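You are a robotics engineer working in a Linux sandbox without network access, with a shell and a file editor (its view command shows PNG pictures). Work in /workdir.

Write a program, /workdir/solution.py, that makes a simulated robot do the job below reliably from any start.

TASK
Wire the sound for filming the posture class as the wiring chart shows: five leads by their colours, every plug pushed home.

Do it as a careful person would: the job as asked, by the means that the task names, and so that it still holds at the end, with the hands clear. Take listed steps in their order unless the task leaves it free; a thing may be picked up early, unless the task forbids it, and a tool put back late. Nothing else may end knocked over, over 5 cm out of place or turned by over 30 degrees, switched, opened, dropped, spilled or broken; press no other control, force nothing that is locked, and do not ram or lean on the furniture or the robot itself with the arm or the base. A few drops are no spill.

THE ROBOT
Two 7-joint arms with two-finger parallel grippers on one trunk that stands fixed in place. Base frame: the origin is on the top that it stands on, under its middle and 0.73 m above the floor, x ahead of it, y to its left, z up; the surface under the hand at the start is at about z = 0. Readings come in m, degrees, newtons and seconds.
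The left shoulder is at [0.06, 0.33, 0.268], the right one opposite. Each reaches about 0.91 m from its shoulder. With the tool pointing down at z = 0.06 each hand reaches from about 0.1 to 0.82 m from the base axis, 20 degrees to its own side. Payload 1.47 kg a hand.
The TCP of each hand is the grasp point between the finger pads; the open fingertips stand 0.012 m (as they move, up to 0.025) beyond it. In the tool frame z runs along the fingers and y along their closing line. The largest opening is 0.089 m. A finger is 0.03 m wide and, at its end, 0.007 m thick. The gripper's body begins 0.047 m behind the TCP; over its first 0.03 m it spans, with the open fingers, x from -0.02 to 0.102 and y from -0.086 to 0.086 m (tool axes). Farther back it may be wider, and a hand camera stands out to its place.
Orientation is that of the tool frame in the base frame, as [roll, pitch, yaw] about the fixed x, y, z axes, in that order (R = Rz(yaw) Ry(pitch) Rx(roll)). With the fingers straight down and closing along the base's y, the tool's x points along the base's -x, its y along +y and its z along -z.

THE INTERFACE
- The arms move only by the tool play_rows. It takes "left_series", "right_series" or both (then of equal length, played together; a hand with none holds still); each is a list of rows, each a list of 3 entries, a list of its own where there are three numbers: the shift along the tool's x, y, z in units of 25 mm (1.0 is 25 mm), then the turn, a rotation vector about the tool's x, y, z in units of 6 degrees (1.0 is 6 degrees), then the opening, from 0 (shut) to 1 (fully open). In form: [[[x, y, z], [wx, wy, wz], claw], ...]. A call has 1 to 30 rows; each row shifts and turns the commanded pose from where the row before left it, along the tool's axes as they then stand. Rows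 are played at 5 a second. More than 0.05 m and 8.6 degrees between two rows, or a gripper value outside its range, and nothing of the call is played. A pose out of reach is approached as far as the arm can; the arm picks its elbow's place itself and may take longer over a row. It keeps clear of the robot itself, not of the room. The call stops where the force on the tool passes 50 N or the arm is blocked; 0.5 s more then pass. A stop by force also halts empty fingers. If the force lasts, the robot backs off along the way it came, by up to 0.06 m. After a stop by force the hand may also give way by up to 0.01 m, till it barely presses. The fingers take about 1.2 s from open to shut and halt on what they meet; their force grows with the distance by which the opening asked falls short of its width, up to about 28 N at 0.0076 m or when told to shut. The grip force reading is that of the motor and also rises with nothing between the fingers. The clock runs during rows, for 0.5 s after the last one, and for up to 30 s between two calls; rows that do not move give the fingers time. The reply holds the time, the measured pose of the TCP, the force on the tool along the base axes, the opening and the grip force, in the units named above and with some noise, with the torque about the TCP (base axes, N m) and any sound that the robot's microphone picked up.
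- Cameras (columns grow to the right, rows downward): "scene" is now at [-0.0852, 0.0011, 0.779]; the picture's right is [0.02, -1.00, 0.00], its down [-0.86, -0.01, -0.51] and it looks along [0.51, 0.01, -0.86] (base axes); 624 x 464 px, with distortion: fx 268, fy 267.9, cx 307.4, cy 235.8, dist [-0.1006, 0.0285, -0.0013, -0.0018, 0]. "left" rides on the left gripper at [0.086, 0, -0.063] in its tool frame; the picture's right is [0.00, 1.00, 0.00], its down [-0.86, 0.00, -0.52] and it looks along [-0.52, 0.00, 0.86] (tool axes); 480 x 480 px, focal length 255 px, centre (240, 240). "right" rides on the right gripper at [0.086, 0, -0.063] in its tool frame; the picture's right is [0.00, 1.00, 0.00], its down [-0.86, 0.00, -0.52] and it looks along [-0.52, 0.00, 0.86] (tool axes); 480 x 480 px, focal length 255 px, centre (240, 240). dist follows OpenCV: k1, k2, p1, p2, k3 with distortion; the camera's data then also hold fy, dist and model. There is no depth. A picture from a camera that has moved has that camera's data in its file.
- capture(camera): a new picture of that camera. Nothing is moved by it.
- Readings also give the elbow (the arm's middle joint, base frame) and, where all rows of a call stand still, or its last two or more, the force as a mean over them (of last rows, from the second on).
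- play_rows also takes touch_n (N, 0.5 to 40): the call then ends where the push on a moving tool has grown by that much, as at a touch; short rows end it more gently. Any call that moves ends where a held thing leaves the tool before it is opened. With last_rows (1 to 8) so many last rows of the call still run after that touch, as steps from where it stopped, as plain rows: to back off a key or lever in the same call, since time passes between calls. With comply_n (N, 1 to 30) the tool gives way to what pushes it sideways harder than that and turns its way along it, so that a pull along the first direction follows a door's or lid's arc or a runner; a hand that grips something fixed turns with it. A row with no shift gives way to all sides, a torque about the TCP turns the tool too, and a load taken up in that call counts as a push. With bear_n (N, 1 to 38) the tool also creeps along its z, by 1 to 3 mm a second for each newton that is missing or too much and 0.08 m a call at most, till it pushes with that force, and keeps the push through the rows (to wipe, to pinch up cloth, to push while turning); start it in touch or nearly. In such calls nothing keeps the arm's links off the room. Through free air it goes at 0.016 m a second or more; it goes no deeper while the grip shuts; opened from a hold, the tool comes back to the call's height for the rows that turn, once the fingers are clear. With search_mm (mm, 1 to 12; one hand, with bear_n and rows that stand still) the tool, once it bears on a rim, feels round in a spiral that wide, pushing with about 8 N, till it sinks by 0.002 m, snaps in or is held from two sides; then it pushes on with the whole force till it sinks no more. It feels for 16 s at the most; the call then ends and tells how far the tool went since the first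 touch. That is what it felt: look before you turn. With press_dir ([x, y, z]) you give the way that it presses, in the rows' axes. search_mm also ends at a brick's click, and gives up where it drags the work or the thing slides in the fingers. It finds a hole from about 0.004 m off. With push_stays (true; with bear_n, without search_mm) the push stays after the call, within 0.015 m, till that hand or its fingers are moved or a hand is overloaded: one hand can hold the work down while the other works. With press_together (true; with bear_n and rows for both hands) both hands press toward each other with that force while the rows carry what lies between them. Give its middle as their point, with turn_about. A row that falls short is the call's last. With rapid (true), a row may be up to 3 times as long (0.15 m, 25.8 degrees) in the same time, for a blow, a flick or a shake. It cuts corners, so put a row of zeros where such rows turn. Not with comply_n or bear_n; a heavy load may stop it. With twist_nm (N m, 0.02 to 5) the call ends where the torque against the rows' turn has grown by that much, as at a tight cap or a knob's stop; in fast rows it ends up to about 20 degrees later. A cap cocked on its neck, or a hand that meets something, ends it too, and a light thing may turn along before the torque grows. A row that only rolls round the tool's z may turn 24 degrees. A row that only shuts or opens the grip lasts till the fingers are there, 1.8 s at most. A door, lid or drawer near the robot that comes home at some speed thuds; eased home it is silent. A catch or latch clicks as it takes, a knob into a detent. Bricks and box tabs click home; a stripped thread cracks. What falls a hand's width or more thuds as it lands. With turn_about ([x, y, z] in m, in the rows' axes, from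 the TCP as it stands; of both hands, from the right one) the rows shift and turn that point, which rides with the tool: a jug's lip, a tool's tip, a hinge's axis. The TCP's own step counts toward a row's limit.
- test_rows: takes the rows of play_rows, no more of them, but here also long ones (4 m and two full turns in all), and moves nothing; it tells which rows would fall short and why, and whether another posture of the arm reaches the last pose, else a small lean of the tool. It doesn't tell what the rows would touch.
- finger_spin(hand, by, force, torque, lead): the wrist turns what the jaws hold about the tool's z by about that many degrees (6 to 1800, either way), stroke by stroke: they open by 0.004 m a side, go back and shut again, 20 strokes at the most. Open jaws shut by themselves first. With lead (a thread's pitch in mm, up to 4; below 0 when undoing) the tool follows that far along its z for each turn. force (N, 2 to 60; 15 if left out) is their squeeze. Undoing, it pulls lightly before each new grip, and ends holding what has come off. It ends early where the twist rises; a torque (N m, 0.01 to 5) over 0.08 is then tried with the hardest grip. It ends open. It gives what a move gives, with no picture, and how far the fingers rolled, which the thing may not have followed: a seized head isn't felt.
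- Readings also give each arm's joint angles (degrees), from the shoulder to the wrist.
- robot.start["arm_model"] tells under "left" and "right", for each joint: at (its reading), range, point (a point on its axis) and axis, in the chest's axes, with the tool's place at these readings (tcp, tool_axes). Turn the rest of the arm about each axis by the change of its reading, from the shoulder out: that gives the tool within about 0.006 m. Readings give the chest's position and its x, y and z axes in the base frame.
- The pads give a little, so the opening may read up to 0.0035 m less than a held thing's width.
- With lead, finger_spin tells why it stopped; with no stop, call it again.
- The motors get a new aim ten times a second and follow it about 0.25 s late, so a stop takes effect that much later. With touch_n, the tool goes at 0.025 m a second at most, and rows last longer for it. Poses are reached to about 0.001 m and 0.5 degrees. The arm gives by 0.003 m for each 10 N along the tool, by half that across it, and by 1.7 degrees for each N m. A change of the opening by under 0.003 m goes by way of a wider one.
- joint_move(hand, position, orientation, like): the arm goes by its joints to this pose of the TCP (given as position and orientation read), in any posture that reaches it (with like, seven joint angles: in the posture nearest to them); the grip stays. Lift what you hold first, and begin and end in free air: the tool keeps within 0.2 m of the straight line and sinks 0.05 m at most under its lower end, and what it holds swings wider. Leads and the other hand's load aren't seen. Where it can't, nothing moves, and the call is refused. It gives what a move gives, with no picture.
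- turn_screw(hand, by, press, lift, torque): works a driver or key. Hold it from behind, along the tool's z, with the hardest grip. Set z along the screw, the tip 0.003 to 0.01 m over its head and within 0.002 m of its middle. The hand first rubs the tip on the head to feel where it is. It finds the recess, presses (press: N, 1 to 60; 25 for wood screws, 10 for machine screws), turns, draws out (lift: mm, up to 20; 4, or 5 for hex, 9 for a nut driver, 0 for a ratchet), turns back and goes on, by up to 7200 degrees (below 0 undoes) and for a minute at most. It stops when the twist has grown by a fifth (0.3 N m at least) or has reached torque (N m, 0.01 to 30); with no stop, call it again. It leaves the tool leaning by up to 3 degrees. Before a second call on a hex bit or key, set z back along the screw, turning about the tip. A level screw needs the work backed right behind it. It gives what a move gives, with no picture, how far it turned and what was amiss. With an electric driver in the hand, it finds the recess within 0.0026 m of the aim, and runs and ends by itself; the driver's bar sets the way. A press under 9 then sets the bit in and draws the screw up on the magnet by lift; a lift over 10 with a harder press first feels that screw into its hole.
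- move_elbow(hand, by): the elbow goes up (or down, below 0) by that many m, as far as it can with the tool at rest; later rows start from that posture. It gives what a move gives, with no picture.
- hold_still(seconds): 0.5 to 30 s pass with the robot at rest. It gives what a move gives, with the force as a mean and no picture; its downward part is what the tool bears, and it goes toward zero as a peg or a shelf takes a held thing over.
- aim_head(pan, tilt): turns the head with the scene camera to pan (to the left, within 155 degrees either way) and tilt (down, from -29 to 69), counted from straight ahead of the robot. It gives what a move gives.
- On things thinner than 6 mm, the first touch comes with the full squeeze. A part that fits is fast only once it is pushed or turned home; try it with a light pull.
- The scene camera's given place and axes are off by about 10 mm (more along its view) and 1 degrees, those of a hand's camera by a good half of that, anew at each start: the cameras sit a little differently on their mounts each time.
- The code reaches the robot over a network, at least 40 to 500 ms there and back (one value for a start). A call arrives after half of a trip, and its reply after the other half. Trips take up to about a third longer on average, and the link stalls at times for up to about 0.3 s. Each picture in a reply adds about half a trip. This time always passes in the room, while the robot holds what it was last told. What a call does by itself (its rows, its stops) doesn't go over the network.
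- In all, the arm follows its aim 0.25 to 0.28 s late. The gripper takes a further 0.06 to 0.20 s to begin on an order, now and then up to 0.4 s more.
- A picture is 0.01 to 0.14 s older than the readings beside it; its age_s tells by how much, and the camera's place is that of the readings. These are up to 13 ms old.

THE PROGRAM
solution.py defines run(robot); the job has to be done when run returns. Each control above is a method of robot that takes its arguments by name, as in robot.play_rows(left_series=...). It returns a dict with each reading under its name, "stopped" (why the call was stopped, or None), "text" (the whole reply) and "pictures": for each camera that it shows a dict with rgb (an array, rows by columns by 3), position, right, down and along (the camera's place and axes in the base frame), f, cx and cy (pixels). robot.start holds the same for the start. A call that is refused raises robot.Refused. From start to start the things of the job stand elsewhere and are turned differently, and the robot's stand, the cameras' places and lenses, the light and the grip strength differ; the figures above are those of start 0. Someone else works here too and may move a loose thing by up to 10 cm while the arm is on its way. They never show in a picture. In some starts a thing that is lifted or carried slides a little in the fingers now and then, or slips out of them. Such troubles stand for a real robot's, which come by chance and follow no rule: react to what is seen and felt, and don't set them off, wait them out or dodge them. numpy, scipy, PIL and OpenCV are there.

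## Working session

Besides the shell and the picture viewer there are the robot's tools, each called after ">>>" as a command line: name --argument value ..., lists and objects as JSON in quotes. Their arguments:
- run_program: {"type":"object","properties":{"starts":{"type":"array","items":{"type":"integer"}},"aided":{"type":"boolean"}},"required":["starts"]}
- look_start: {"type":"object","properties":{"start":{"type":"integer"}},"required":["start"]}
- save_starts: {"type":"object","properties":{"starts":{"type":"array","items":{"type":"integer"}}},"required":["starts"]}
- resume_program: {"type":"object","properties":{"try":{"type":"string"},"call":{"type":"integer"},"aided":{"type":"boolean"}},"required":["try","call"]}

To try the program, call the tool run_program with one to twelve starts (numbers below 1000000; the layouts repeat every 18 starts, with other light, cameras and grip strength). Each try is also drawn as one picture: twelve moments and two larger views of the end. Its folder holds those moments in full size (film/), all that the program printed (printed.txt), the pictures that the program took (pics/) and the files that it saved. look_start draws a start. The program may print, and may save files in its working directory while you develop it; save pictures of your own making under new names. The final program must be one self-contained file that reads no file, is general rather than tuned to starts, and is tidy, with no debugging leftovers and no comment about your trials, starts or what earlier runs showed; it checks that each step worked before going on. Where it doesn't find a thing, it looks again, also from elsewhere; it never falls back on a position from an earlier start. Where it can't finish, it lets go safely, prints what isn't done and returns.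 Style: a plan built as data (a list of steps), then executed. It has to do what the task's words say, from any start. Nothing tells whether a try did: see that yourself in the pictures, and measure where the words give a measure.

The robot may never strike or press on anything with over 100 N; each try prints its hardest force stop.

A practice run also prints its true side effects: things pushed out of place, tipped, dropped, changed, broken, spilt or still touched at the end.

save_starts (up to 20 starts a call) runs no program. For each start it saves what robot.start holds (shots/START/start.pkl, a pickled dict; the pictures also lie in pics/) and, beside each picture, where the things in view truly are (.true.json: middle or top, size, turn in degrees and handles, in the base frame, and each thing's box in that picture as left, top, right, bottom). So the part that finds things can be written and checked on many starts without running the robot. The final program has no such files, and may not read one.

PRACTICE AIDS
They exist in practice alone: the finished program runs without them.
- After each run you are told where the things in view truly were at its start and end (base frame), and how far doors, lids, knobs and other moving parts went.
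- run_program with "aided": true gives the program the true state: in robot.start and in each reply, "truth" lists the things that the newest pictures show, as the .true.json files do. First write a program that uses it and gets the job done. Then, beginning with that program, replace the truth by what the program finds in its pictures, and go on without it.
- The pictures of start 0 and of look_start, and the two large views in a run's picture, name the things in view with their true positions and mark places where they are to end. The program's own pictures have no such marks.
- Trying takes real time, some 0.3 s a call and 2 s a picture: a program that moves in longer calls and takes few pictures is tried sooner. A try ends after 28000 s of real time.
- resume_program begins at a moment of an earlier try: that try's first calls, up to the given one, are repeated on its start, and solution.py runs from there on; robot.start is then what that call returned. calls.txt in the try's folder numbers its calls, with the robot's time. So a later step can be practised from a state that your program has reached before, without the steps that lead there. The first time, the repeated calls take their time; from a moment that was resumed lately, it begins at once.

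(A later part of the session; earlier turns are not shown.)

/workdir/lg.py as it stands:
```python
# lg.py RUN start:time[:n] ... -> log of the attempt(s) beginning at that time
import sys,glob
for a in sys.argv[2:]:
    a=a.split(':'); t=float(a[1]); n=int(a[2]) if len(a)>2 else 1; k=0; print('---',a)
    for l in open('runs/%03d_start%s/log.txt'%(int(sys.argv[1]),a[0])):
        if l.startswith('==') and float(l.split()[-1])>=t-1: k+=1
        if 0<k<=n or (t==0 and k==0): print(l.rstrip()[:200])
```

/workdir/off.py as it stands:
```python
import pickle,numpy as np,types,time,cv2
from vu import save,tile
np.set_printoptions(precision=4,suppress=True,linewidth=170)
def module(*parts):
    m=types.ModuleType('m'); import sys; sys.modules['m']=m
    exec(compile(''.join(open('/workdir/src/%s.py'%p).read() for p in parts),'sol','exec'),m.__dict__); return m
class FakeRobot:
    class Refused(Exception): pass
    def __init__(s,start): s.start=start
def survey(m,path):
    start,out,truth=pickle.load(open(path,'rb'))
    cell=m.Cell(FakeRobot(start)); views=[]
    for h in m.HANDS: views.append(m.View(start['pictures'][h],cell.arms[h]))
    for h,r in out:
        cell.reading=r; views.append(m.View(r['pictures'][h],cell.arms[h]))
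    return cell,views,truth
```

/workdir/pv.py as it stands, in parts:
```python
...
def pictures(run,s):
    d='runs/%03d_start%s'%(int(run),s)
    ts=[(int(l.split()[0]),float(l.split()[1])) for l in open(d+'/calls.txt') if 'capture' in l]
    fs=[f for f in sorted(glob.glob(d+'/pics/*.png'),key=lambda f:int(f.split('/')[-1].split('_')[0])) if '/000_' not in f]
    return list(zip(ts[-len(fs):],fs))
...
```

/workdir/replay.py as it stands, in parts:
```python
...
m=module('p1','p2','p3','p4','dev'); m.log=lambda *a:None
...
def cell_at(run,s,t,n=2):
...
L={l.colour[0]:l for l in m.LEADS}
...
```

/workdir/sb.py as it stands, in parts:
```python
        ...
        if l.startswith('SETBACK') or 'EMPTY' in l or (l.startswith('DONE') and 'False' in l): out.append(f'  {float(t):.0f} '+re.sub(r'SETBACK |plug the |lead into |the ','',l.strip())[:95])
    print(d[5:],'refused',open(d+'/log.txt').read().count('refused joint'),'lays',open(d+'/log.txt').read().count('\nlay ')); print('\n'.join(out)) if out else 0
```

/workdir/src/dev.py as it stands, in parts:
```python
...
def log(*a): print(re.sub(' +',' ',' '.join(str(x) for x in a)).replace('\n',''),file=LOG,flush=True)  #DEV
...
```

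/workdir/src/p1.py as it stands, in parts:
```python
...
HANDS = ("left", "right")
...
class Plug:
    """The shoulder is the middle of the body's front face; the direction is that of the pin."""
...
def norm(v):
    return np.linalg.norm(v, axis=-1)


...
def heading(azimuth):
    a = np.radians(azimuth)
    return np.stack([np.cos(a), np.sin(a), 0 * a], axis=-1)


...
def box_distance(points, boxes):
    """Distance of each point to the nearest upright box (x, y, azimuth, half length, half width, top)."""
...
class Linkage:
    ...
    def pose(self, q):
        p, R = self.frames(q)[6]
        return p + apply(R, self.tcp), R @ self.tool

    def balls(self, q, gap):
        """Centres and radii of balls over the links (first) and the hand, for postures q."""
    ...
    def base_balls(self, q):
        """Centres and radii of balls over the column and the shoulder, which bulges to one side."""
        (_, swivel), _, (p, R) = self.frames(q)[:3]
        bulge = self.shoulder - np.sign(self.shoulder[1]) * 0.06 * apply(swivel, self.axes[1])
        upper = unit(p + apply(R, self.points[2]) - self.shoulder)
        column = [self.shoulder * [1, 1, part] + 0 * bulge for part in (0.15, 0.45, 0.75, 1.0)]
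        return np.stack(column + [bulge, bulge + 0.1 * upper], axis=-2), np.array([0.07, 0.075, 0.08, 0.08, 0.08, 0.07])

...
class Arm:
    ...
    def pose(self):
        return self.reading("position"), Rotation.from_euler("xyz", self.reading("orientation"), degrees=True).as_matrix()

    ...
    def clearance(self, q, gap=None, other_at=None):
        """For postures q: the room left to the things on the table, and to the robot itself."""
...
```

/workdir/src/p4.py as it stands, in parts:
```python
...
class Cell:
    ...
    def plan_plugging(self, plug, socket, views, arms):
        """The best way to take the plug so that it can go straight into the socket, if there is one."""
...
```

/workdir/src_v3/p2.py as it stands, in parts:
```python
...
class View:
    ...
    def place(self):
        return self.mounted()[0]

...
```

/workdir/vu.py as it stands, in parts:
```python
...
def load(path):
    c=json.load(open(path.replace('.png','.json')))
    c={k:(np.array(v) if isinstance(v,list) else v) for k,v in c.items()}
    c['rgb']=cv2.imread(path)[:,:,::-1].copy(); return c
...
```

```bash
cd /workdir && python3 - <<'E'
from pv import pictures
for s,t0,t1 in ((5,259,351),(7,797,890),(16,1104,1300),(1,1494,1594)):
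    print(s,[(round(t),f.split('/')[-1][:-4]) for (c,t),f in pictures(18,s) if t0<t<t1])
E
python3 lg.py 18 1:1494 7:933 | cut -c1-130; tail -5 runs/018_start1/printed.txt | cut -c1-600
```

```text
5 [(259, '181_right'), (265, '185_right'), (269, '188_left'), (281, '196_left'), (283, '198_left'), (298, '207_left'), (302, '209_left'), (346, '240_left')]
7 [(806, '628_right'), (810, '631_left'), (821, '638_left'), (835, '648_right'), (838, '651_right'), (851, '659_right'), (855, '661_right'), (885, '684_right')]
16 [(1110, '689_right'), (1116, '693_left'), (1128, '699_right'), (1132, '702_right'), (1150, '711_right'), (1155, '713_right')]
1 [(1495, '898_left'), (1503, '902_left'), (1508, '905_right'), (1522, '912_right'), (1524, '914_right'), (1540, '922_right'), (1544, '924_right'), (1577, '945_right'), (1583, '949_right'), (1589, '953_right')]
--- ['1', '1494']
== red MIC t 1494.8
move [ 0.277 -0.138 0.008] -100 right G(22,0,50,0) -15 9.8 [ -7. 58. 80. 114. -46. 117. -160.]
close 0.98 0.004 [-0. -1. -0.] TRUE [-0.8 1.3 0.5] tilt 90
then G(22,-10,50,0) -15 11.6 7
close 0.97 0.004 [-0. -0. -0.] TRUE [-0.6 1.3 0.5] tilt 90
shut 0.0152 [0.5 0.3 0.2] TRUE [-2.6 0.3 -0.5] tilt 90
before -15 [ 2. -18. 66. 144. -36. 43. -72.] F=[-0.4, 0.7, 0.5] gap=0.0152
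hover slid 1.0 side -1.3 ring [-1.4 0.1 -0. ] TRUE [-0.3 0.7 1. ] tilt 1 F=[0.4, 0.7, 0.6] gap=0.0152
 tap [ 0. 0. -0.5] [ 0.8 0.3 -6.7] 0.92 F=[1.0, 0.0, -0.3] gap=0.0152
 try [ 0. 0.4 -8.9] F=[-0.2, -0.8, -0.7] gap=0.0152
 push [ 0.2 -0.2 18.9] F=[-0.4, 0.2, 0.9] gap=0.0152
 push [ 0.2 0.2 17.3] F=[-2.4, -1.8, 3.5] gap=0.0152
 push [ 0.2 0.1 13.3] F=[-0.9, -1.5, 2.8] gap=0.0152
 push [-0.1 0.2 11.5] F=[0.5, -2.0, 4.4] gap=0.0152
 push [ 0.2 0.1 10. ] F=[-2.0, -1.2, 8.3] gap=0.0152
 push [0.2 0.3 8.8] F=[-1.0, -2.0, 11.7] gap=0.0152
 push [0.1 0. 5.2] F=[-0.5, -0.3, 9.7] gap=0.0152
 push [ 0. -0.3 2.6] F=[-0.7, -0.5, 9.4] gap=0.0152
 push [-0.1 0.5 0.9] F=[-2.0, -3.0, 13.5] gap=0.0152
 push [-0.1 0.7 0.7] F=[-2.7, -4.4, 21.7] gap=0.0152
 push [-0.2 0.5 -0.8] F=[-2.4, -2.6, 22.9] gap=0.0152
 push [-0.3 0.1 -3.4] F=[-2.6, -2.8, 23.4] gap=0.0152
 push [-0.4 0.1 -4.3] F=[-1.5, -3.4, 29.5] gap=0.0152 heard: snap
DONE MIC True TRUE [0.8 0.8 2. ] tilt 1
overlay [('purple', 'red', 3), ('purple', 'yellow', 6), ('red', 'yellow', 4)]
--- ['7', '933']
== red MIC OUT t 933.5
move [0.313 0.326 0.008] 100 right G(22,10,50,0) 30 12.1 [ 55. 34. 7. 100. 75. 34. -112.]
close 0.97 0.008 [ 1. -1. -0.] TRUE [-0.1 -0.4 -0.5] tilt 90
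then G(22,10,50,0) 30 12.4 16
close 0.96 0.005 [ 0. -0. -0.] TRUE [-0.3 -0.2 -0.5] tilt 90
shut 0.0148 [ 0.2 -0.6 -0.3] TRUE [-2.3 -0.2 -0.5] tilt 90
before 30 [ 60. 14. 7. 120. -65. 26. -88.] F=[-0.7, 0.5, 0.2] gap=0.0148
hover slid 1.8 side 0.9 ring [-0.1 -1. 0. ] TRUE [0. 0.3 0.8] tilt 2 F=[-0.2, -0.3, -0.5] gap=0.0148
 tap [ 0. 0. -0.5] [ 0.6 -0.3 -5.9] 0.94 F=[-0.4, 0.2, -0.3] gap=0.0148
 try [ 0.7 -0. -8.1] F=[-0.2, 0.8, -1.0] gap=0.0148
 push [ 0.2 0.1 18.9] F=[1.3, 1.2, 2.2] gap=0.0148
 push [-0. 0.5 16.1] F=[1.0, 0.5, 3.3] gap=0.0148
 push [-0. 0.7 13.8] F=[0.0, 1.6, 2.6] gap=0.0148
 push [-0.3 0.5 12.1] F=[0.4, 1.1, 4.6] gap=0.0148
 push [-0.3 0.8 11. ] F=[0.0, -0.2, 8.0] gap=0.0148
 push [ 0.1 1.4 10. ] F=[-1.0, -0.1, 10.1] gap=0.0148
 push [0.2 1.6 9.1] F=[-1.7, -0.9, 11.8] gap=0.0148
 push [0.3 1.8 3.8] F=[-0.7, -1.6, 9.0] gap=0.0148
 push [0.1 1.8 0.7] F=[0.0, 0.7, 9.8] gap=0.0148 heard: snap
DONE MIC OUT True TRUE [0.4 1.3 2.6] tilt 0
home 8 not: ['MUSIC', 'SPKR IN'] setbacks 7
```

```bash
cd /workdir && python3 pv.py 18 4 480 5:297:1 5:301:1 5:345:1 7:854:1 7:884:1 16:1149:1 16:1154:1 1:1543:1 1:1576:1 1:1582:1 16:1110:2
```

```text
(no output)
```

View /workdir/v/a.png

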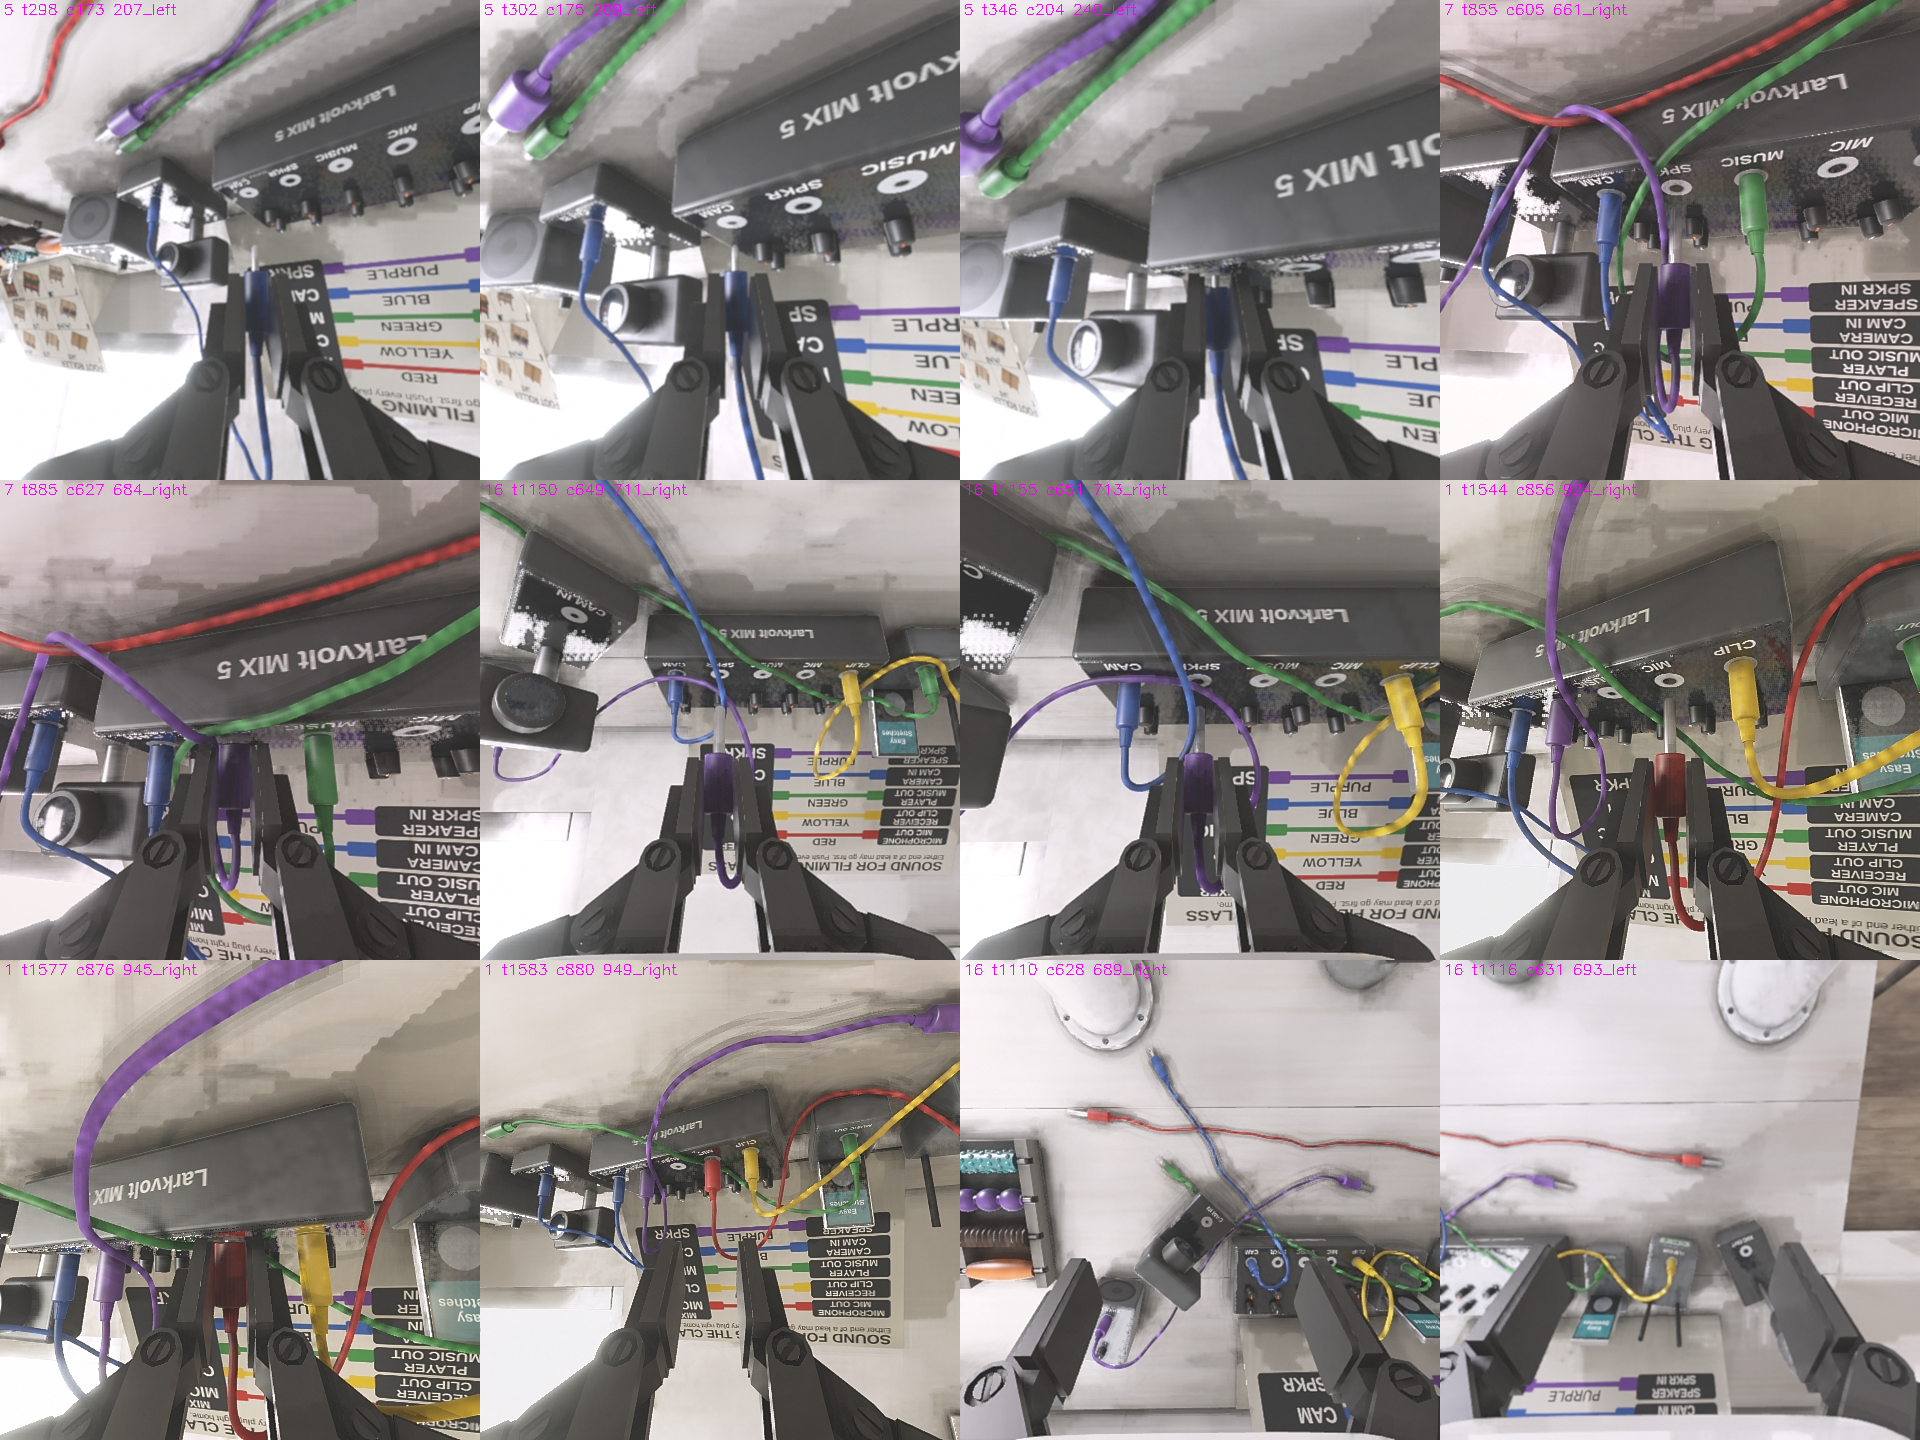

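```bash
cd /workdir && python3 - <<'E'
import glob,re,numpy as np
rows=[]
for d in sorted(glob.glob('runs/018_*')):
    P=[];hov=None
    for l in open(d+'/log.txt'):
        if l.startswith('hover'): P=[]; hov=l
        if l.startswith(' push'):
            a=[float(x) for x in re.findall(r'-?\d+\.?\d*',l)[:6]]; P.append(a)
        if l.startswith('DONE'):
            P=np.array(P); h=re.search(r'slid (\S+) side (\S+).*tilt (\d+)',hov)
            rows.append((P[:,5].max(),P[-1,2],np.abs(P[:,:2]-P[0,:2]).max(),h and h.groups(),d[14:],l[5:].strip()))
rows.sort(key=lambda r:-r[0])
for r in rows[:14]: print(r)
print(len(rows),np.percentile([r[0] for r in rows],[10,50,90]),np.percentile([r[1] for r in rows],[2,10,50,90,98]),np.percentile([r[2] for r in rows],[50,90,98]))
print(sorted(float(r[3][0]) for r in rows if r[3])[::6], sorted(int(r[3][2]) for r in rows if r[3])[::-1][:20])
E
python3 lg.py 18 11:1230:1 | grep -v "  tap\| push" | cut -c1-150; python3 - <<'E'
import sys; sys.path.insert(0,'/workdir')
import os; os.chdir('/workdir')
from pv import pictures
print([(round(t),f.split('/')[-1][:-4]) for (c,t),f in pictures(18,11) if 1200<t<1380])
E
```

```text
(np.float64(33.6), np.float64(-3.0), np.float64(3.1), ('0.2', '0.2', '4'), '5', 'CAM False TRUE [ 3. -1.4 4.9] tilt 9')
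(np.float64(29.5), np.float64(-4.3), np.float64(0.8999999999999999), ('1.0', '-1.3', '1'), '1', 'MIC True TRUE [0.8 0.8 2. ] tilt 1')
(np.float64(29.2), np.float64(1.1), np.float64(1.0), ('0.8', '-0.7', '1'), '7', 'SPKR False TRUE [0.8 0.1 2.7] tilt 1')
(np.float64(18.2), np.float64(2.6), np.float64(2.9), ('-0.8', '1.1', '5'), '7', 'MIC True TRUE [-1.2 0.6 1. ] tilt 1')
(np.float64(15.4), np.float64(1.5), np.float64(1.2), ('-0.4', '-0.9', '7'), '11', 'MUSIC True TRUE [ 1.2 1.1 -0.2] tilt 4')
(np.float64(15.3), np.float64(-0.3), np.float64(0.3), ('-1.2', '-2.0', '4'), '3', 'CAM True TRUE [-1.1 1.6 0.2] tilt 3')
(np.float64(14.8), np.float64(-0.4), np.float64(0.8), ('-0.6', '0.3', '1'), '12', 'SPKR True TRUE [-0.6 0.3 -0.6] tilt 1')
(np.float64(14.5), np.float64(0.4), np.float64(0.8), ('-0.6', '-0.4', '1'), '11', 'SPKR IN True TRUE [-0.5 0.1 0. ] tilt 0')
(np.float64(14.3), np.float64(-0.7), np.float64(0.7), ('0.4', '1.1', '0'), '12', 'CAM IN True TRUE [ 0.8 0.8 -0.6] tilt 1')
(np.float64(14.3), np.float64(0.1), np.float64(2.3), ('-0.4', '-0.0', '4'), '16', 'SPKR IN True TRUE [-1.4 1.1 0.7] tilt 1')
(np.float64(14.2), np.float64(-2.5), np.float64(1.5), ('0.4', '0.5', '1'), '12', 'SPKR IN True TRUE [ 0. 1.8 -1.6] tilt 1')
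(np.float64(14.1), np.float64(1.4), np.float64(0.7000000000000001), ('1.2', '0.3', '7'), '7', 'MUSIC True TRUE [-0.8 -0.5 -0. ] tilt 3')
(np.float64(14.0), np.float64(-0.9), np.float64(0.9), ('0.2', '1.4', '2'), '13', 'MUSIC True TRUE [ 1.7 -1. 0. ] tilt 3')
(np.float64(13.7), np.float64(-0.6), np.float64(2.0), ('0.8', '2.9', '3'), '10', 'MIC True TRUE [-0.2 -0.2 -0.1] tilt 1')
100 [ 9.9  11.55 14.21] [-2.51  -1.2   -0.25   1.1    2.204] [0.7   1.32  2.312]
[-2.4, -1.2, -0.8, -0.6, -0.4, -0.4, -0.2, -0.0, 0.0, 0.2, 0.4, 0.4, 0.6, 0.8, 1.0, 1.4, 1.8] [7, 7, 5, 5, 5, 4, 4, 4, 4, 4, 4, 4, 3, 3, 3, 3, 3, 2, 2, 2]
--- ['11', '1230', '1']
== purple SPKR t 1270.8
move [0.288 0.05 0.008] 50 left G(22,-10,50,0) 15 11.0 [ 83. 10. -4. 133. -43. 74. 146.]
close 0.95 0.005 [ 0. -2. -0.] TRUE [-0.7 -0.8 -0.5] tilt 90
then G(22,-10,50,0) 15 10.8 15
close 0.98 0.005 [ 1. -0. 0.] TRUE [-1.3 -0.6 -0.5] tilt 90
shut 0.015 [ 0.5 -0.6 -0.2] TRUE [ 0.7 -3.6 -0.5] tilt 90
before 15 [ 74. 4. 3. 129. -48. 60. -58.] F=[-0.5, -0.2, -0.7] gap=0.015
hover slid -1.6 side -0.4 ring [0.2 1. 0. ] TRUE [-0.5 0.2 0.1] tilt 1 F=[-0.5, -0.4, -1.2] gap=0.015
 tap [ 0. 0. -0.5] [ 0.3 0.4 -4.2] 0.97 F=[0.0, -1.0, -0.9] gap=0.015 the force on t
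 try [ 0.6 0.2 -9.4] F=[-1.2, -0.4, -0.3] gap=0.015
DONE SPKR True TRUE [0.2 0.4 0.7] tilt 0
[(1201, '848_right'), (1227, '862_right'), (1232, '865_left'), (1247, '871_right'), (1253, '875_right'), (1278, '888_right'), (1282, '892_left'), (1298, '899_left'), (1300, '902_left'), (1316, '910_left'), (1321, '912_left'), (1345, '928_left'), (1350, '933_left'), (1355, '936_left'), (1359, '939_right'), (1372, '945_left'), (1373, '947_left')]
```

```bash
cd /workdir && python3 pv.py 18 4 480 11:1277:2 11:1315:6; grep -n "^9[23][0-9] \|^7[0-9][0-9] " runs/018_start11/calls.txt | awk '$2>1343 && $2<1361' | cut -c1-200
```

```text
(no output)
```

View /workdir/v/a.png

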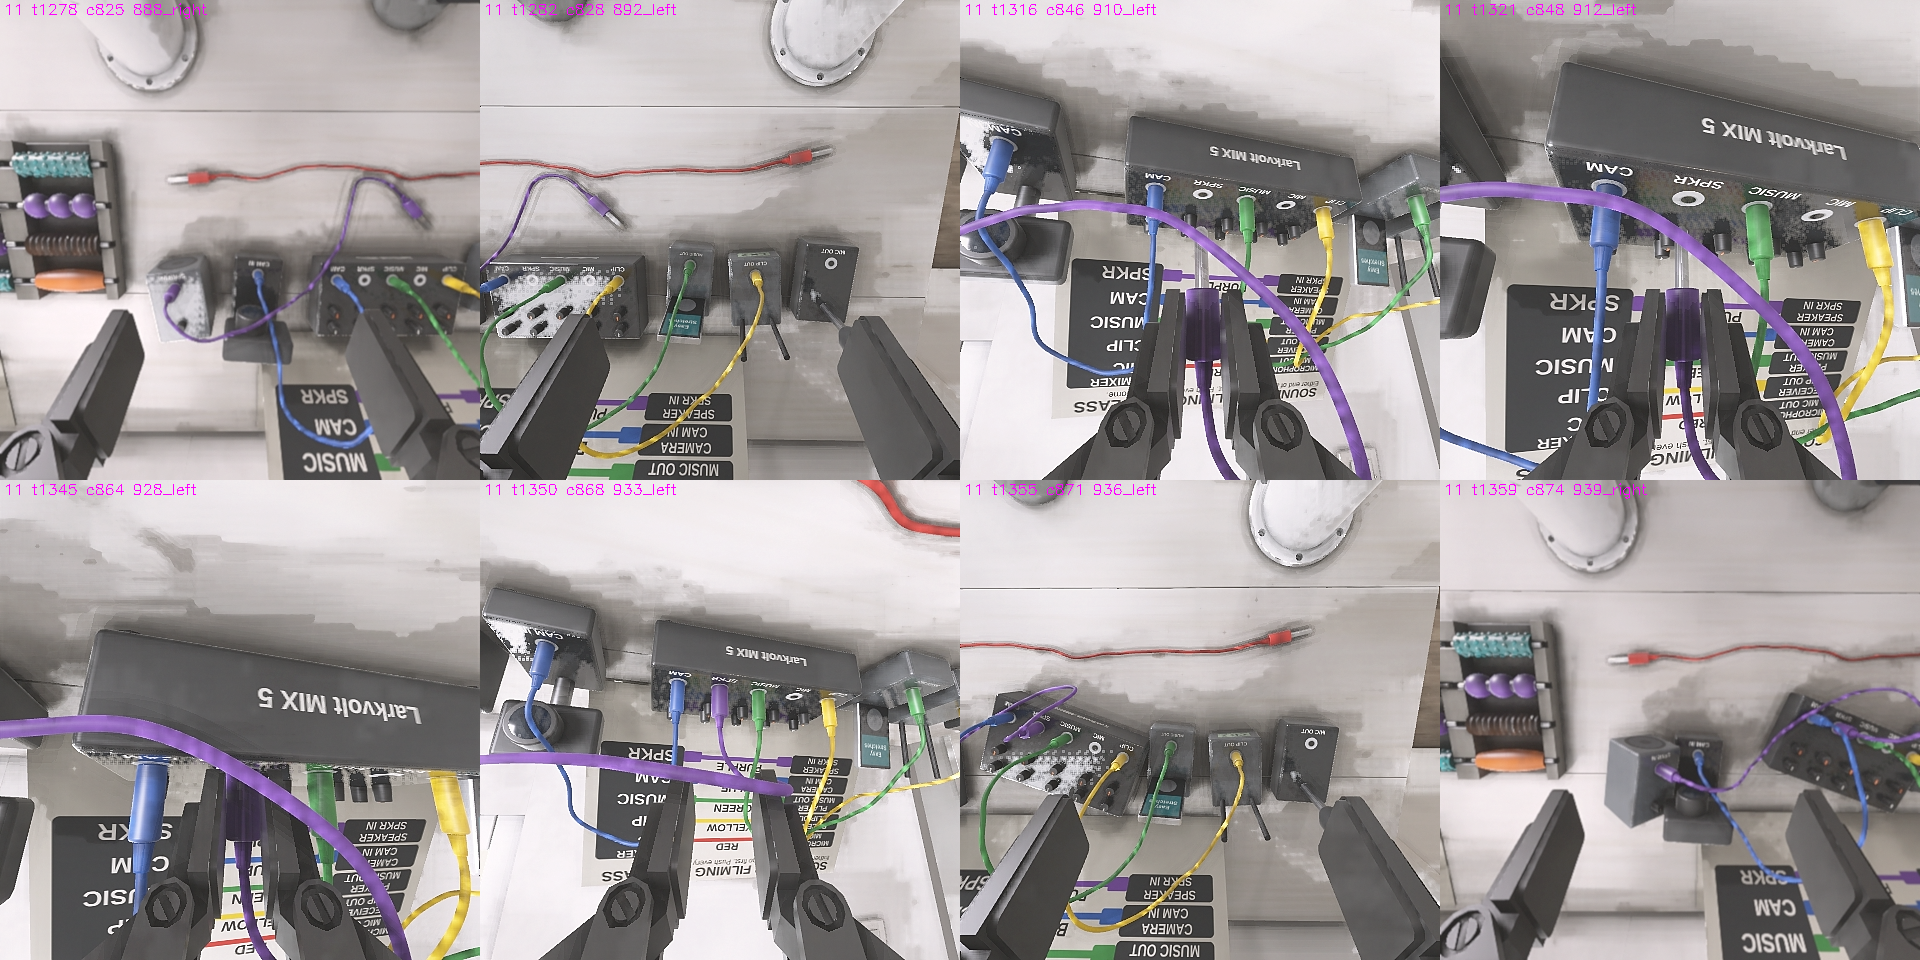

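```bash
cd /workdir
cat > t19.py <<'E'
from replay import *
cell=cell_at(18,3,10); cell.views=[]
for k,s in cell.sockets.items(): print(k,s.place.round(3),end='; ')
print()
import time
for lab,lead,azs in [eval(a) for a in sys.argv[1:]]:
  for az in azs:
    t=time.time(); print(lab,az)
    for x in (0.31,0.25,0.19):
        row=''
        for y in (0.36,0.28,0.2,0.1,0,-0.1,-0.2,-0.28,-0.36):
            d=m.heading(az); p=m.Plug(L[lead],np.array([x,y,L[lead].radius])+d*.022,d)
            G=m.PLUGGING_GRASPS; m.PLUGGING_GRASPS=G[:1]; mv=cell.plan_plugging(p,cell.sockets[lab],[],cell.arms.values()); m.PLUGGING_GRASPS=G
            row+=' %s%2.0f'%(mv.arm.name[0],mv.cost) if mv else '  - '
        print('  ',x,row)
  print(time.time()-t)
E
(python3 t19.py "'SPKR IN','p',(-60,-90,-120,-150,180)" "'CAM IN','b',(-60,-90,-120)" > v/m1.txt &  python3 t19.py "'MIC OUT','r',(60,90,120)" "'MUSIC','g',(-30,-60,-90,-120,-150)" > v/m2.txt; wait); paste v/m1.txt v/m2.txt | tail -n +2 | expand -t 52; head -1 v/m1.txt
```

```text
SPKR IN -60                                         MIC OUT 60
   0.31   -   -   -   -   -  r11 r12 r13 r22           0.31  l22 l16 l15 l13  -   -   -   -   - 
   0.25   -   -   -   -   -  r13 r13 r15  -            0.25   -  l17 l16 l16  -   -   -   -   - 
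   0.19   -   -   -   -   -   -   -   -   -            0.19   -   -   -   -   -   -   -   -   - 
SPKR IN -90                                         MIC OUT 90
   0.31   -   -   -   -  r12 r11 r13 r12 r14           0.31  l17 r15 r15 l15 l15  -   -   -   - 
   0.25   -   -   -   -  r14 r12 r13 r13 r16           0.25  l20 l16 l16 l16 l17  -   -   -   - 
   0.19   -   -   -   -   -  r14 r15 r15  -            0.19   -  l17 l17 l15  -   -   -   -   - 
SPKR IN -120                                        MIC OUT 120
   0.31   -   -   -   -   -   -   -  l13  -            0.31  r11 r12  -   -   -   -   -   -   - 
   0.25   -   -   -  r15 r13 r13 l14 l14 l14           0.25  l16 r13 r13 l14 l14 l16  -   -   - 
   0.19   -   -   -  r15 r13 r14 l17 r15 r15           0.19  l18 l16 r16 l14 l13 l15  -   -   - 
SPKR IN -150                                        3.195960283279419
   0.31   -   -   -   -   -   -   -   -   -         MUSIC -30
   0.25   -   -   -  r12 r12  -  l12 l12 r14           0.31   -   -   -   -  r 8 r 9 l10  -   - 
   0.19   -   -   -  r12 r12 r13 l13 r14 r15           0.25   -   -   -   -  r 9  -   -   -   - 
SPKR IN 180                                            0.19   -   -   -   -   -   -   -   -   - 
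   0.31   -   -   -   -   -   -   -   -   -         MUSIC -60
   0.25   -   -  r12  -   -   -   -  r13  -            0.31  l12  -   -   -   -  r12 r14 l12 r21
   0.19   -   -  r12 r11 r12 r14 r14 r14  -            0.25   -   -   -   -   -  r14 r15 r16  - 
1.946429967880249                                      0.19   -   -   -   -   -   -   -   -   - 
CAM IN -60                                          MUSIC -90
   0.31   -   -   -   -   -  r15 r17 l13  -            0.31  l15 l 9 l10 l17 l11 l14 l11 l10 l16
   0.25   -   -   -   -   -  r17 r18 r19  -            0.25   -   -   -   -  r16 r10 l11 r16 r18
   0.19   -   -   -   -   -   -   -   -   -            0.19   -   -   -   -  l23 r10 r12 r21  - 
CAM IN -90                                          MUSIC -120
   0.31   -   -   -   -  l12 l16 l11 l12  -            0.31   -   -   -  l 8  -   -   -  l 7  - 
   0.25   -   -   -   -  l17 l14 l13 r19 r17           0.25   -  l17 l15 l 9 r 8 r 8 l 8 l 9 r13
   0.19   -   -   -   -   -  r14 r16  -   -            0.19   -   -   -  r 9 r 7 r 8 r11 r13 r14
CAM IN -120                                         MUSIC -150
   0.31   -   -   -  l18  -   -   -  l 8  -            0.31   -   -   -   -   -   -   -   -   - 
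   0.25   -   -   -  r14 l10 l12 l 9 r13 r14           0.25   -   -   -  r 6 r 6  -  l 6 l 7 l 8
   0.19   -   -   -  r14 r11 r12 l14 r13 r14           0.19   -   -  r 9 r 6 r 6 l 7 l 7 r12 r13
4.454355955123901                                   4.069547891616821
SPKR [ 0.396 -0.055  0.048]; MUSIC [ 0.399 -0.017  0.048]; MUSIC OUT [0.405 0.142 0.032]; CAM [ 0.393 -0.093  0.048]; CLIP OUT [0.415 0.246 0.038]; CAM IN [ 0.42  -0.189  0.03 ]; MIC [0.402 0.021 0.048]; CLIP [0.405 0.059 0.048]; MIC OUT [0.404 0.349 0.042]; SPKR IN [ 0.426 -0.307  0.071]; 
```

```bash
cd /workdir && head -5 runs/018_start2/calls.txt | cut -c1-300; cat > t20.py <<'E'
from replay import *
import glob
cell=cell_at(18,3,10)
def parts(arm,q,other):
    c,r=arm.linkage.balls(q,0.02); base,br=arm.linkage.base_balls(q)
    own=m.norm(c[7:,None]-base[None])-r[7:,None]-br; i=np.unravel_index(own.argmin(),own.shape)
    th,ro=arm.clearance(q,gap=0.02,other_at=other); tr=(m.box_distance(c,arm.TRUNK)-r).min()
    return 'own %.3f %s trunk %.3f all %.3f'%(own.min(),(int(i[0]),int(i[1])),tr,ro)
seen=set()
for d in sorted(glob.glob('runs/018_*')):
    for l in open(d+'/log.txt'):
        if l.startswith('refused joint'):
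            A=[np.array([float(x) for x in re.findall(r'-?\d+\.',s)]) for s in re.findall(r'\[([-\d\., ]+)\]',l)]
            h=l.split()[-1]; i=m.HANDS.index(h); k=(h,*A[0])
            if k in seen: continue
            seen.add(k); arm=cell.arms[h]; Q=A[1+i]+(A[0]-A[1+i])*np.linspace(0,1,12)[:,None]; ro=arm.clearance(Q,gap=.02,other_at=A[2-i])[1]
            print(d[14:],h[0],A[0].astype(int),parts(arm,A[0],A[2-i]),'| from %.3f min %.3f'%(ro[0],ro.min()),int(np.abs(A[0]-A[1+i]).max()),l[19:30])
E
python3 t20.py | tail -50
```

```text
1 1.6 s joint_move
2 3.4 s joint_move
3 3.7 s capture
4 5.9 s joint_move
5 8.1 s joint_move
1 r [107 -56 -51 162 -77  92 -52] own 0.088 (0, 3) trunk 0.156 all 0.088 | from 0.060 min 0.038 104 it found no
1 r [ 83 -40 -32 164 -67  71 -58] own 0.079 (0, 3) trunk 0.151 all 0.079 | from 0.060 min 0.034 98 it found no
1 r [ 77 -64 -36 175 -77  73 -76] own 0.027 (0, 3) trunk 0.169 all 0.027 | from 0.060 min 0.027 80 it found no
10 r [ 68 -55 -25 174 -69  62 -76] own 0.031 (0, 3) trunk 0.158 all 0.031 | from 0.028 min 0.020 64 it found no
10 r [125 -72 -58 160 -83 112 -46] own 0.097 (0, 3) trunk 0.143 all 0.097 | from 0.028 min 0.023 94 it found no
10 r [105 -29 -49 150 -61  79 -43] own 0.142 (0, 3) trunk 0.166 all 0.142 | from 0.028 min 0.028 97 it found no
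11 l [ 81 -30 -20 158 -50  75 -46] own 0.107 (0, 3) trunk 0.123 all 0.107 | from 0.056 min 0.055 91 it found no
12 r [ 57   7  16 126 -57  50 -67] own 0.199 (0, 5) trunk 0.088 all 0.015 | from 0.086 min 0.012 91 it found no
12 r [  -5   75  103  132 -103  114  -58] own 0.135 (0, 5) trunk 0.093 all 0.051 | from 0.112 min 0.037 107 it found no
13 l [ -43  -25  108  129  -26   21 -100] own 0.147 (0, 5) trunk 0.009 all 0.009 | from 0.108 min 0.009 40 it found no
13 l [-72 -12 140 126 -53  31 -82] own 0.177 (0, 5) trunk 0.064 all 0.018 | from 0.108 min 0.018 59 it found no
16 l [ 43  -7  19 141 -47  57 -58] own 0.150 (0, 5) trunk 0.125 all 0.118 | from 0.144 min 0.095 97 it found no
16 l [ 98 -33 -40 157 -65  73 -52] own 0.111 (0, 3) trunk 0.135 all 0.111 | from 0.022 min 0.011 100 it found no
16 r [-30  39 106 142 -83  77 -58] own 0.103 (0, 5) trunk 0.090 all 0.090 | from 0.089 min 0.088 90 it found no
16 r [128  -1 -73 140 -31  66 -74] own 0.185 (0, 3) trunk 0.118 all 0.118 | from 0.057 min 0.057 38 it found no
2 r [  98  -62  -85  163  -55  110 -154] own 0.011 (34, 1) trunk 0.230 all 0.011 | from 0.025 min 0.011 5 it found no
2 r [  95  -51  -81  165  -51  101 -160] own 0.006 (34, 1) trunk 0.227 all 0.006 | from 0.025 min 0.006 16 it found no
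2 r [ 101 -106  -90  158  -59  146 -130] own 0.011 (34, 1) trunk 0.232 all 0.011 | from 0.025 min 0.011 39 it found no
2 r [ 104  -61  -86  162  -52  108 -151] own 0.005 (2, 2) trunk 0.212 all 0.005 | from 0.039 min 0.005 16 it found no
2 r [ 101  -45  -81  163  -46   96 -160] own 0.007 (2, 2) trunk 0.216 all 0.007 | from 0.039 min 0.007 15 it found no
2 r [  97  -35  -76  164  -42   89 -166] own 0.009 (2, 2) trunk 0.217 all 0.009 | from 0.039 min 0.009 22 it found no
2 r [ 116  -57  -85  167  -65  107 -161] own 0.026 (36, 1) trunk 0.143 all 0.026 | from 0.039 min 0.026 9 it found no
2 r [-38  46 113 147 -80  90 -49] own 0.089 (0, 5) trunk 0.102 all 0.089 | from 0.048 min 0.041 105 it found no
2 r [-43  73 117 159 -95 102 -64] own 0.052 (0, 5) trunk 0.099 all 0.052 | from 0.048 min 0.035 90 it found no
2 r [-52  46 122 154 -78  85 -52] own 0.072 (0, 5) trunk 0.100 all 0.072 | from 0.050 min 0.040 105 it found no
3 r [ 48  -2  22 138 -58  45 -67] own 0.156 (0, 5) trunk 0.083 all 0.068 | from 0.118 min 0.063 82 it found no
4 l [ -2  30  92 131 -75  78 -52] own 0.137 (0, 5) trunk 0.039 all 0.028 | from 0.075 min 0.023 114 it found no
4 r [ 79 -42 -23 165 -55  79 -49] own 0.074 (0, 3) trunk 0.139 all 0.074 | from 0.074 min 0.032 107 it found no
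4 r [ 95 -49 -37 164 -61  90 -43] own 0.079 (0, 3) trunk 0.142 all 0.079 | from 0.074 min 0.033 113 it found no
4 r [ -5  -4  85 134 -44  58 -58] own 0.127 (0, 5) trunk 0.041 all 0.029 | from 0.066 min 0.011 100 it found no
5 r [-30  37 106 142 -82  75 -58] own 0.103 (0, 5) trunk 0.086 all 0.086 | from 0.009 min 0.009 97 it found no
5 r [   2   42   76  132  -48  101 -102] own 0.112 (2, 4) trunk 0.058 all 0.058 | from 0.009 min 0.009 53 it found no
6 r [-31  34 116 145 -68  84 -43] own 0.098 (0, 5) trunk 0.036 all 0.036 | from 0.012 min 0.012 111 it found no
6 r [-14  24  97 133 -58  84 -37] own 0.131 (0, 5) trunk 0.064 all 0.047 | from 0.012 min 0.012 117 it found no
6 r [ -7 -20  81 137 -23  57 -64] own 0.118 (0, 5) trunk 0.020 all 0.020 | from 0.012 min 0.008 90 it found no
6 r [-34   6 112 135 -46  71 -46] own 0.129 (0, 5) trunk 0.064 all 0.048 | from 0.012 min 0.012 108 it found no
6 r [ 73 -41 -10 167 -51  68 -58] own 0.065 (0, 3) trunk 0.099 all 0.065 | from 0.049 min 0.019 92 it found no
6 r [ 90 -44 -25 166 -58  78 -52] own 0.069 (0, 3) trunk 0.099 all 0.069 | from 0.049 min 0.020 98 it found no
6 r [ 13   1  67 133 -49  62 -55] own 0.136 (0, 5) trunk 0.055 all 0.027 | from 0.087 min 0.027 90 it found no
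6 l [-25 -80  87 166  33  74  89] own 0.012 (0, 4) trunk 0.018 all 0.012 | from 0.024 min 0.012 49 it found no
7 r [-49  40 118 151 -83  73 -61] own 0.079 (0, 5) trunk 0.097 all 0.079 | from 0.094 min 0.079 91 it found no
```

```bash
cd /workdir && cat >> t20.py <<'E'
print('SINK')
for d in sorted(glob.glob('runs/018_*')):
    out=[]
    for l in open(d+'/log.txt'):
        if l.startswith('refused joint'):
            A=[np.array([float(x) for x in re.findall(r'-?\d+\.',s)]) for s in re.findall(r'\[([-\d\., ]+)\]',l)]
            h=l.split()[-1]; i=m.HANDS.index(h); arm=cell.arms[h]; Q=A[1+i]+(A[0]-A[1+i])*np.linspace(0,1,22)[:,None]; p,R=arm.linkage.pose(Q)
            if np.abs(A[0]-A[1+i]).max()>35 and len(out)<3: out.append('%s sink %.3f z %.2f %.2f'%((A[0]-A[1+i]).astype(int),min(p[0,2],p[-1,2])-p[:,2].min(),p[0,2],p[-1,2]))
    for o in out: print(d[14:],o)
E
python3 t20.py | sed -n '/SINK/,$p'
```

```text
SINK
1 [-27  20  18  13 -31 -43 104] sink 0.016 z 0.17 0.17
1 [-51  36  37  15 -21 -64  98] sink 0.000 z 0.17 0.16
1 [-57  12  33  26 -31 -62  80] sink 0.019 z 0.17 0.17
10 [-64   9  47  26 -37 -55  64] sink 0.022 z 0.16 0.17
10 [ -7  -8  14  12 -51  -5  94] sink 0.029 z 0.16 0.17
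10 [-27  35  23   2 -29 -38  97] sink 0.014 z 0.16 0.17
11 [-51  34  57  17 -18 -42  91] sink 0.000 z 0.17 0.17
12 [ 54 -34 -57  16 -31 -61  91] sink 0.068 z 0.17 0.17
12 [-19  14  27  49 -55 -16 107] sink 0.037 z 0.17 0.16
13 [-27 -31  27  15 -12 -40  21] sink 0.000 z 0.25 0.17
13 [-56 -18  59  12 -39 -30  39] sink 0.000 z 0.25 0.16
16 [ 53 -62 -63  34  -9 -63  97] sink 0.065 z 0.16 0.17
16 [-33  38  26   2 -25 -55 100] sink 0.009 z 0.16 0.16
16 [-22  -9  22  24 -57 -33  90] sink 0.030 z 0.16 0.16
2 [  1 -39  -3  -2  -2  31  23] sink 0.000 z 0.07 0.07
2 [ -3 -13  12  11 -39 -31 105] sink 0.020 z 0.16 0.17
2 [ -8  14  16  23 -54 -19  90] sink 0.035 z 0.16 0.17
3 [ 58 -41 -52  24 -42 -59  82] sink 0.071 z 0.17 0.16
4 [  2 -42  -6  12 -15 -59 114] sink 0.009 z 0.16 0.17
4 [-59  32  49  19  -8 -54 107] sink 0.000 z 0.16 0.17
4 [-43  25  35  18 -14 -43 113] sink 0.000 z 0.16 0.17
5 [ -1 -31  -3  -5 -38 -53  97] sink 0.029 z 0.17 0.16
5 [ 31 -26 -33 -15  -4 -27  53] sink 0.000 z 0.17 0.08
6 [-46  -8  46  38 -46 -26 111] sink 0.012 z 0.17 0.17
6 [-29 -18  27  26 -36 -26 117] sink 0.005 z 0.17 0.16
6 [-22 -62  11  30  -1 -53  90] sink 0.000 z 0.17 0.17
7 [-39 -12  29  29 -49 -43  91] sink 0.022 z 0.16 0.17
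```

```bash
cd /workdir && cat > t21.py <<'E'
from replay import *
import glob
cell=cell_at(18,3,10); arm=cell.arms['left']
acc=[];ref=[]
for d in sorted(glob.glob('runs/01[78]_*')):
    for l in open(d+'/log.txt'):
        if l.startswith('before') or l.startswith('refused joint'):
            q=np.array([float(x) for x in re.findall(r'-?\d+\.',re.findall(r'\[([-\d\., ]+)\]',l)[0])])
            (acc if l[0]=='b' else ref).append(q)
G={}
for tag,Q in (('a',acc),('R',ref)):
    for q in Q:
        if -120<q[6]<-20: G.setdefault((int(q[5]//10),int(q[6]//10)),[]).append(tag)
print('J6\\J7'+''.join('%7d'%(j*10) for j in range(-12,-2)))
for i in range(1,13): print('%4d '%(i*10)+''.join('%7s'%('%da%dR'%(G[i,j].count('a'),G[i,j].count('R')) if (i,j) in G else '.') for j in range(-12,-2)))
print(sorted([tuple(int(x) for x in q[[6,5,4,3]]) for q in acc if -62<q[6]<0]))
E
python3 t21.py; python3 -c "
import pickle;s=pickle.load(open('/workdir/shots/0/start.pkl','rb'));print(s['arm_model']['left']['range'])"
```

```text
J6\J7   -120   -110   -100    -90    -80    -70    -60    -50    -40    -30
  10    2a0R      .   2a0R   1a0R      .      .      .      .      .      .
  20       .   1a0R   0a1R   3a0R   1a0R      .      .      .      .      .
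  30       .      .      .   7a1R   7a0R      .      .      .      .      .
  40       .      .      .      .   8a0R  13a1R      .      .      .      .
  50       .      .      .      .   1a0R  14a2R   4a2R      .      .      .
  60       .      .      .      .   0a2R   2a0R  13a2R   4a0R      .      .
  70       .   1a0R      .      .   0a1R   0a1R   4a6R   3a4R      .      .
  80       .      .      .      .      .   1a0R   1a1R   1a1R   1a1R      .
  90       .      .      .      .   1a0R      .   0a1R   0a2R   1a0R      .
 100       .   0a1R      .      .      .   1a1R   1a0R      .      .      .
 110       .      .      .      .      .      .   0a1R   1a1R      .      .
 120       .      .      .      .      .      .      .      .      .      .
[(-61, 53, -50, 140), (-61, 54, -49, 137), (-61, 57, -50, 127), (-61, 59, -51, 123), (-60, 57, -51, 127), (-60, 59, -51, 122), (-59, 60, -57, 159), (-58, 58, -49, 138), (-58, 58, -37, 149), (-58, 60, -56, 158), (-58, 60, -48, 129), (-58, 77, -81, 124), (-55, 60, -48, 141), (-55, 62, -44, 154), (-55, 63, -33, 152), (-55, 71, -48, 166), (-55, 84, -84, 128), (-54, 65, -49, 159), (-53, 64, -54, 150), (-53, 68, -57, 159), (-53, 75, -73, 152), (-52, 64, -41, 137), (-52, 65, -41, 138), (-52, 66, -40, 157), (-52, 68, -43, 159), (-52, 70, -67, 145), (-52, 100, -91, 133), (-50, 69, -55, 152), (-50, 78, -69, 122), (-50, 138, -103, 148), (-49, 67, -45, 137), (-49, 69, -43, 128), (-49, 69, -43, 128), (-49, 72, -38, 120), (-49, 78, -71, 141), (-48, 110, -84, 160), (-43, 85, -63, 116), (-38, 98, -74, 130), (-31, 89, -56, 131)]
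[[-175.0, 175.0], [-116.0, 118.0], [-175.0, 175.0], [-3.0, 181.0], [-175.0, 175.0], [-95.0, 178.0], [-175.0, 175.0]]
```

```bash
cd /workdir && python3 lg.py 18 6:0:0 16:0:0 | cut -c1-150 | grep -v refused | head -50; python3 - <<'E'
import os; os.chdir('/workdir')
from pv import pictures
for s in (6,16): print([(round(t),f.split('/')[-1][:-4]) for (c,t),f in pictures(18,s) if t<200])
E
```

```text
--- ['6', '0', '0']
stand (0.33, 0.25, 0.34) the right arm has no clear way
tucked [('purple', array([0.385, 0.313, 0.008]))]
move [0.385 0.313 0.008] 80 right G(14,0,0,0) None 0.9 [ 61. 60. 4. 44. -3. 76. -16.]
close 0.9 0.016 [-0. -3. -0.] TRUE [0.6 2.1 0.5] tilt 85
then G(14,0,0,0) None 0.9 3
close 0.85 0.017 [-1. 0. -0.] TRUE [1.3 1.9 0.5] tilt 85
shut 0.0149 [ 0.1 -0.2 0.3] TRUE [1.3 3.9 0.5] tilt 90
SETBACK free the ends that are tucked in there is no free place for the purple plug
tucked [('purple', array([0.384, 0.315, 0.008]))]
move [0.384 0.315 0.008] 80 right G(14,0,0,0) None 0.9 [ 62. 61. 3. 43. -3. 77. -16.]
close 0.8 0.032 [ 1. -2. -0.] TRUE [0.4 1.7 0.5] tilt 90
then G(14,0,0,0) None 0.9 4
close 0.74 0.045 [ 0. 0. -0.] TRUE [0.2 1.6 0.5] tilt 90
shut 0.0148 [-0.1 0.1 0.2] TRUE [0.2 1.6 0.5] tilt 91
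SETBACK free the ends that are tucked in there is no free place for the purple plug
overlay []
--- ['16', '0', '0']
stand (0.33, 0.25, 0.34) the right arm has no clear way
stand (0.24, -0.3, 0.23) the right arm has no clear way
stand (0.44, -0.3, 0.38) the right arm has no clear way
stand (0.24, -0.3, 0.23) the left arm has no clear way
stand (0.44, -0.3, 0.38) the left arm has no clear way
tucked [('green', array([ 0.4 , -0.325, 0.006]))]
move [ 0.4 -0.325 0.006] -80 right G(14,0,0,0) None 1.8 [ 2. -15. 1. 153. 0. 42. 83.]
close 0.96 0.004 [-1. -1. -0.] TRUE [-1.2 -0. 1. ] tilt 87
then G(14,0,0,0) None 2.0 3
close 0.97 0.002 [ 0. -0. -0.] TRUE [-1.3 0.4 1. ] tilt 87
shut 0.0114 [-0. -0.8 0. ] TRUE [-0.3 0.4 2. ] tilt 97
lay [ 0.318 -0.37 0.006] -83 False
tucked []
overlay [('purple', 'blue', 45), ('red', 'blue', 15), ('red', 'purple', 7)]
[(2, '002_left'), (6, '006_left'), (18, '015_left'), (20, '017_left'), (24, '021_left'), (26, '024_right'), (39, '033_right'), (41, '036_right'), (45, '039_right'), (53, '043_right'), (58, '047_left'), (70, '055_right'), (72, '057_right'), (96, '072_right'), (101, '076_left'), (114, '084_right'), (115, '086_right'), (142, '101_right'), (147, '105_left'), (163, '115_left'), (164, '117_left'), (180, '127_left'), (186, '129_left')]
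[(3, '003_left'), (8, '007_left'), (21, '016_left'), (24, '019_left'), (28, '022_left'), (33, '026_right'), (46, '035_right'), (49, '037_right'), (53, '041_right'), (64, '045_right'), (70, '049_right'), (73, '052_left'), (80, '056_left'), (95, '063_left'), (106, '068_right'), (124, '078_right'), (126, '081_right'), (152, '097_right'), (158, '100_left'), (161, '103_right'), (162, '105_left'), (174, '111_right'), (177, '114_right')]
```

```bash
cd /workdir && python3 pv.py 18 4 480 6:5:1 6:19:2 6:69:1 16:105:1 16:123:1 16:151:1 16:173:1
```

```text
(no output)
```

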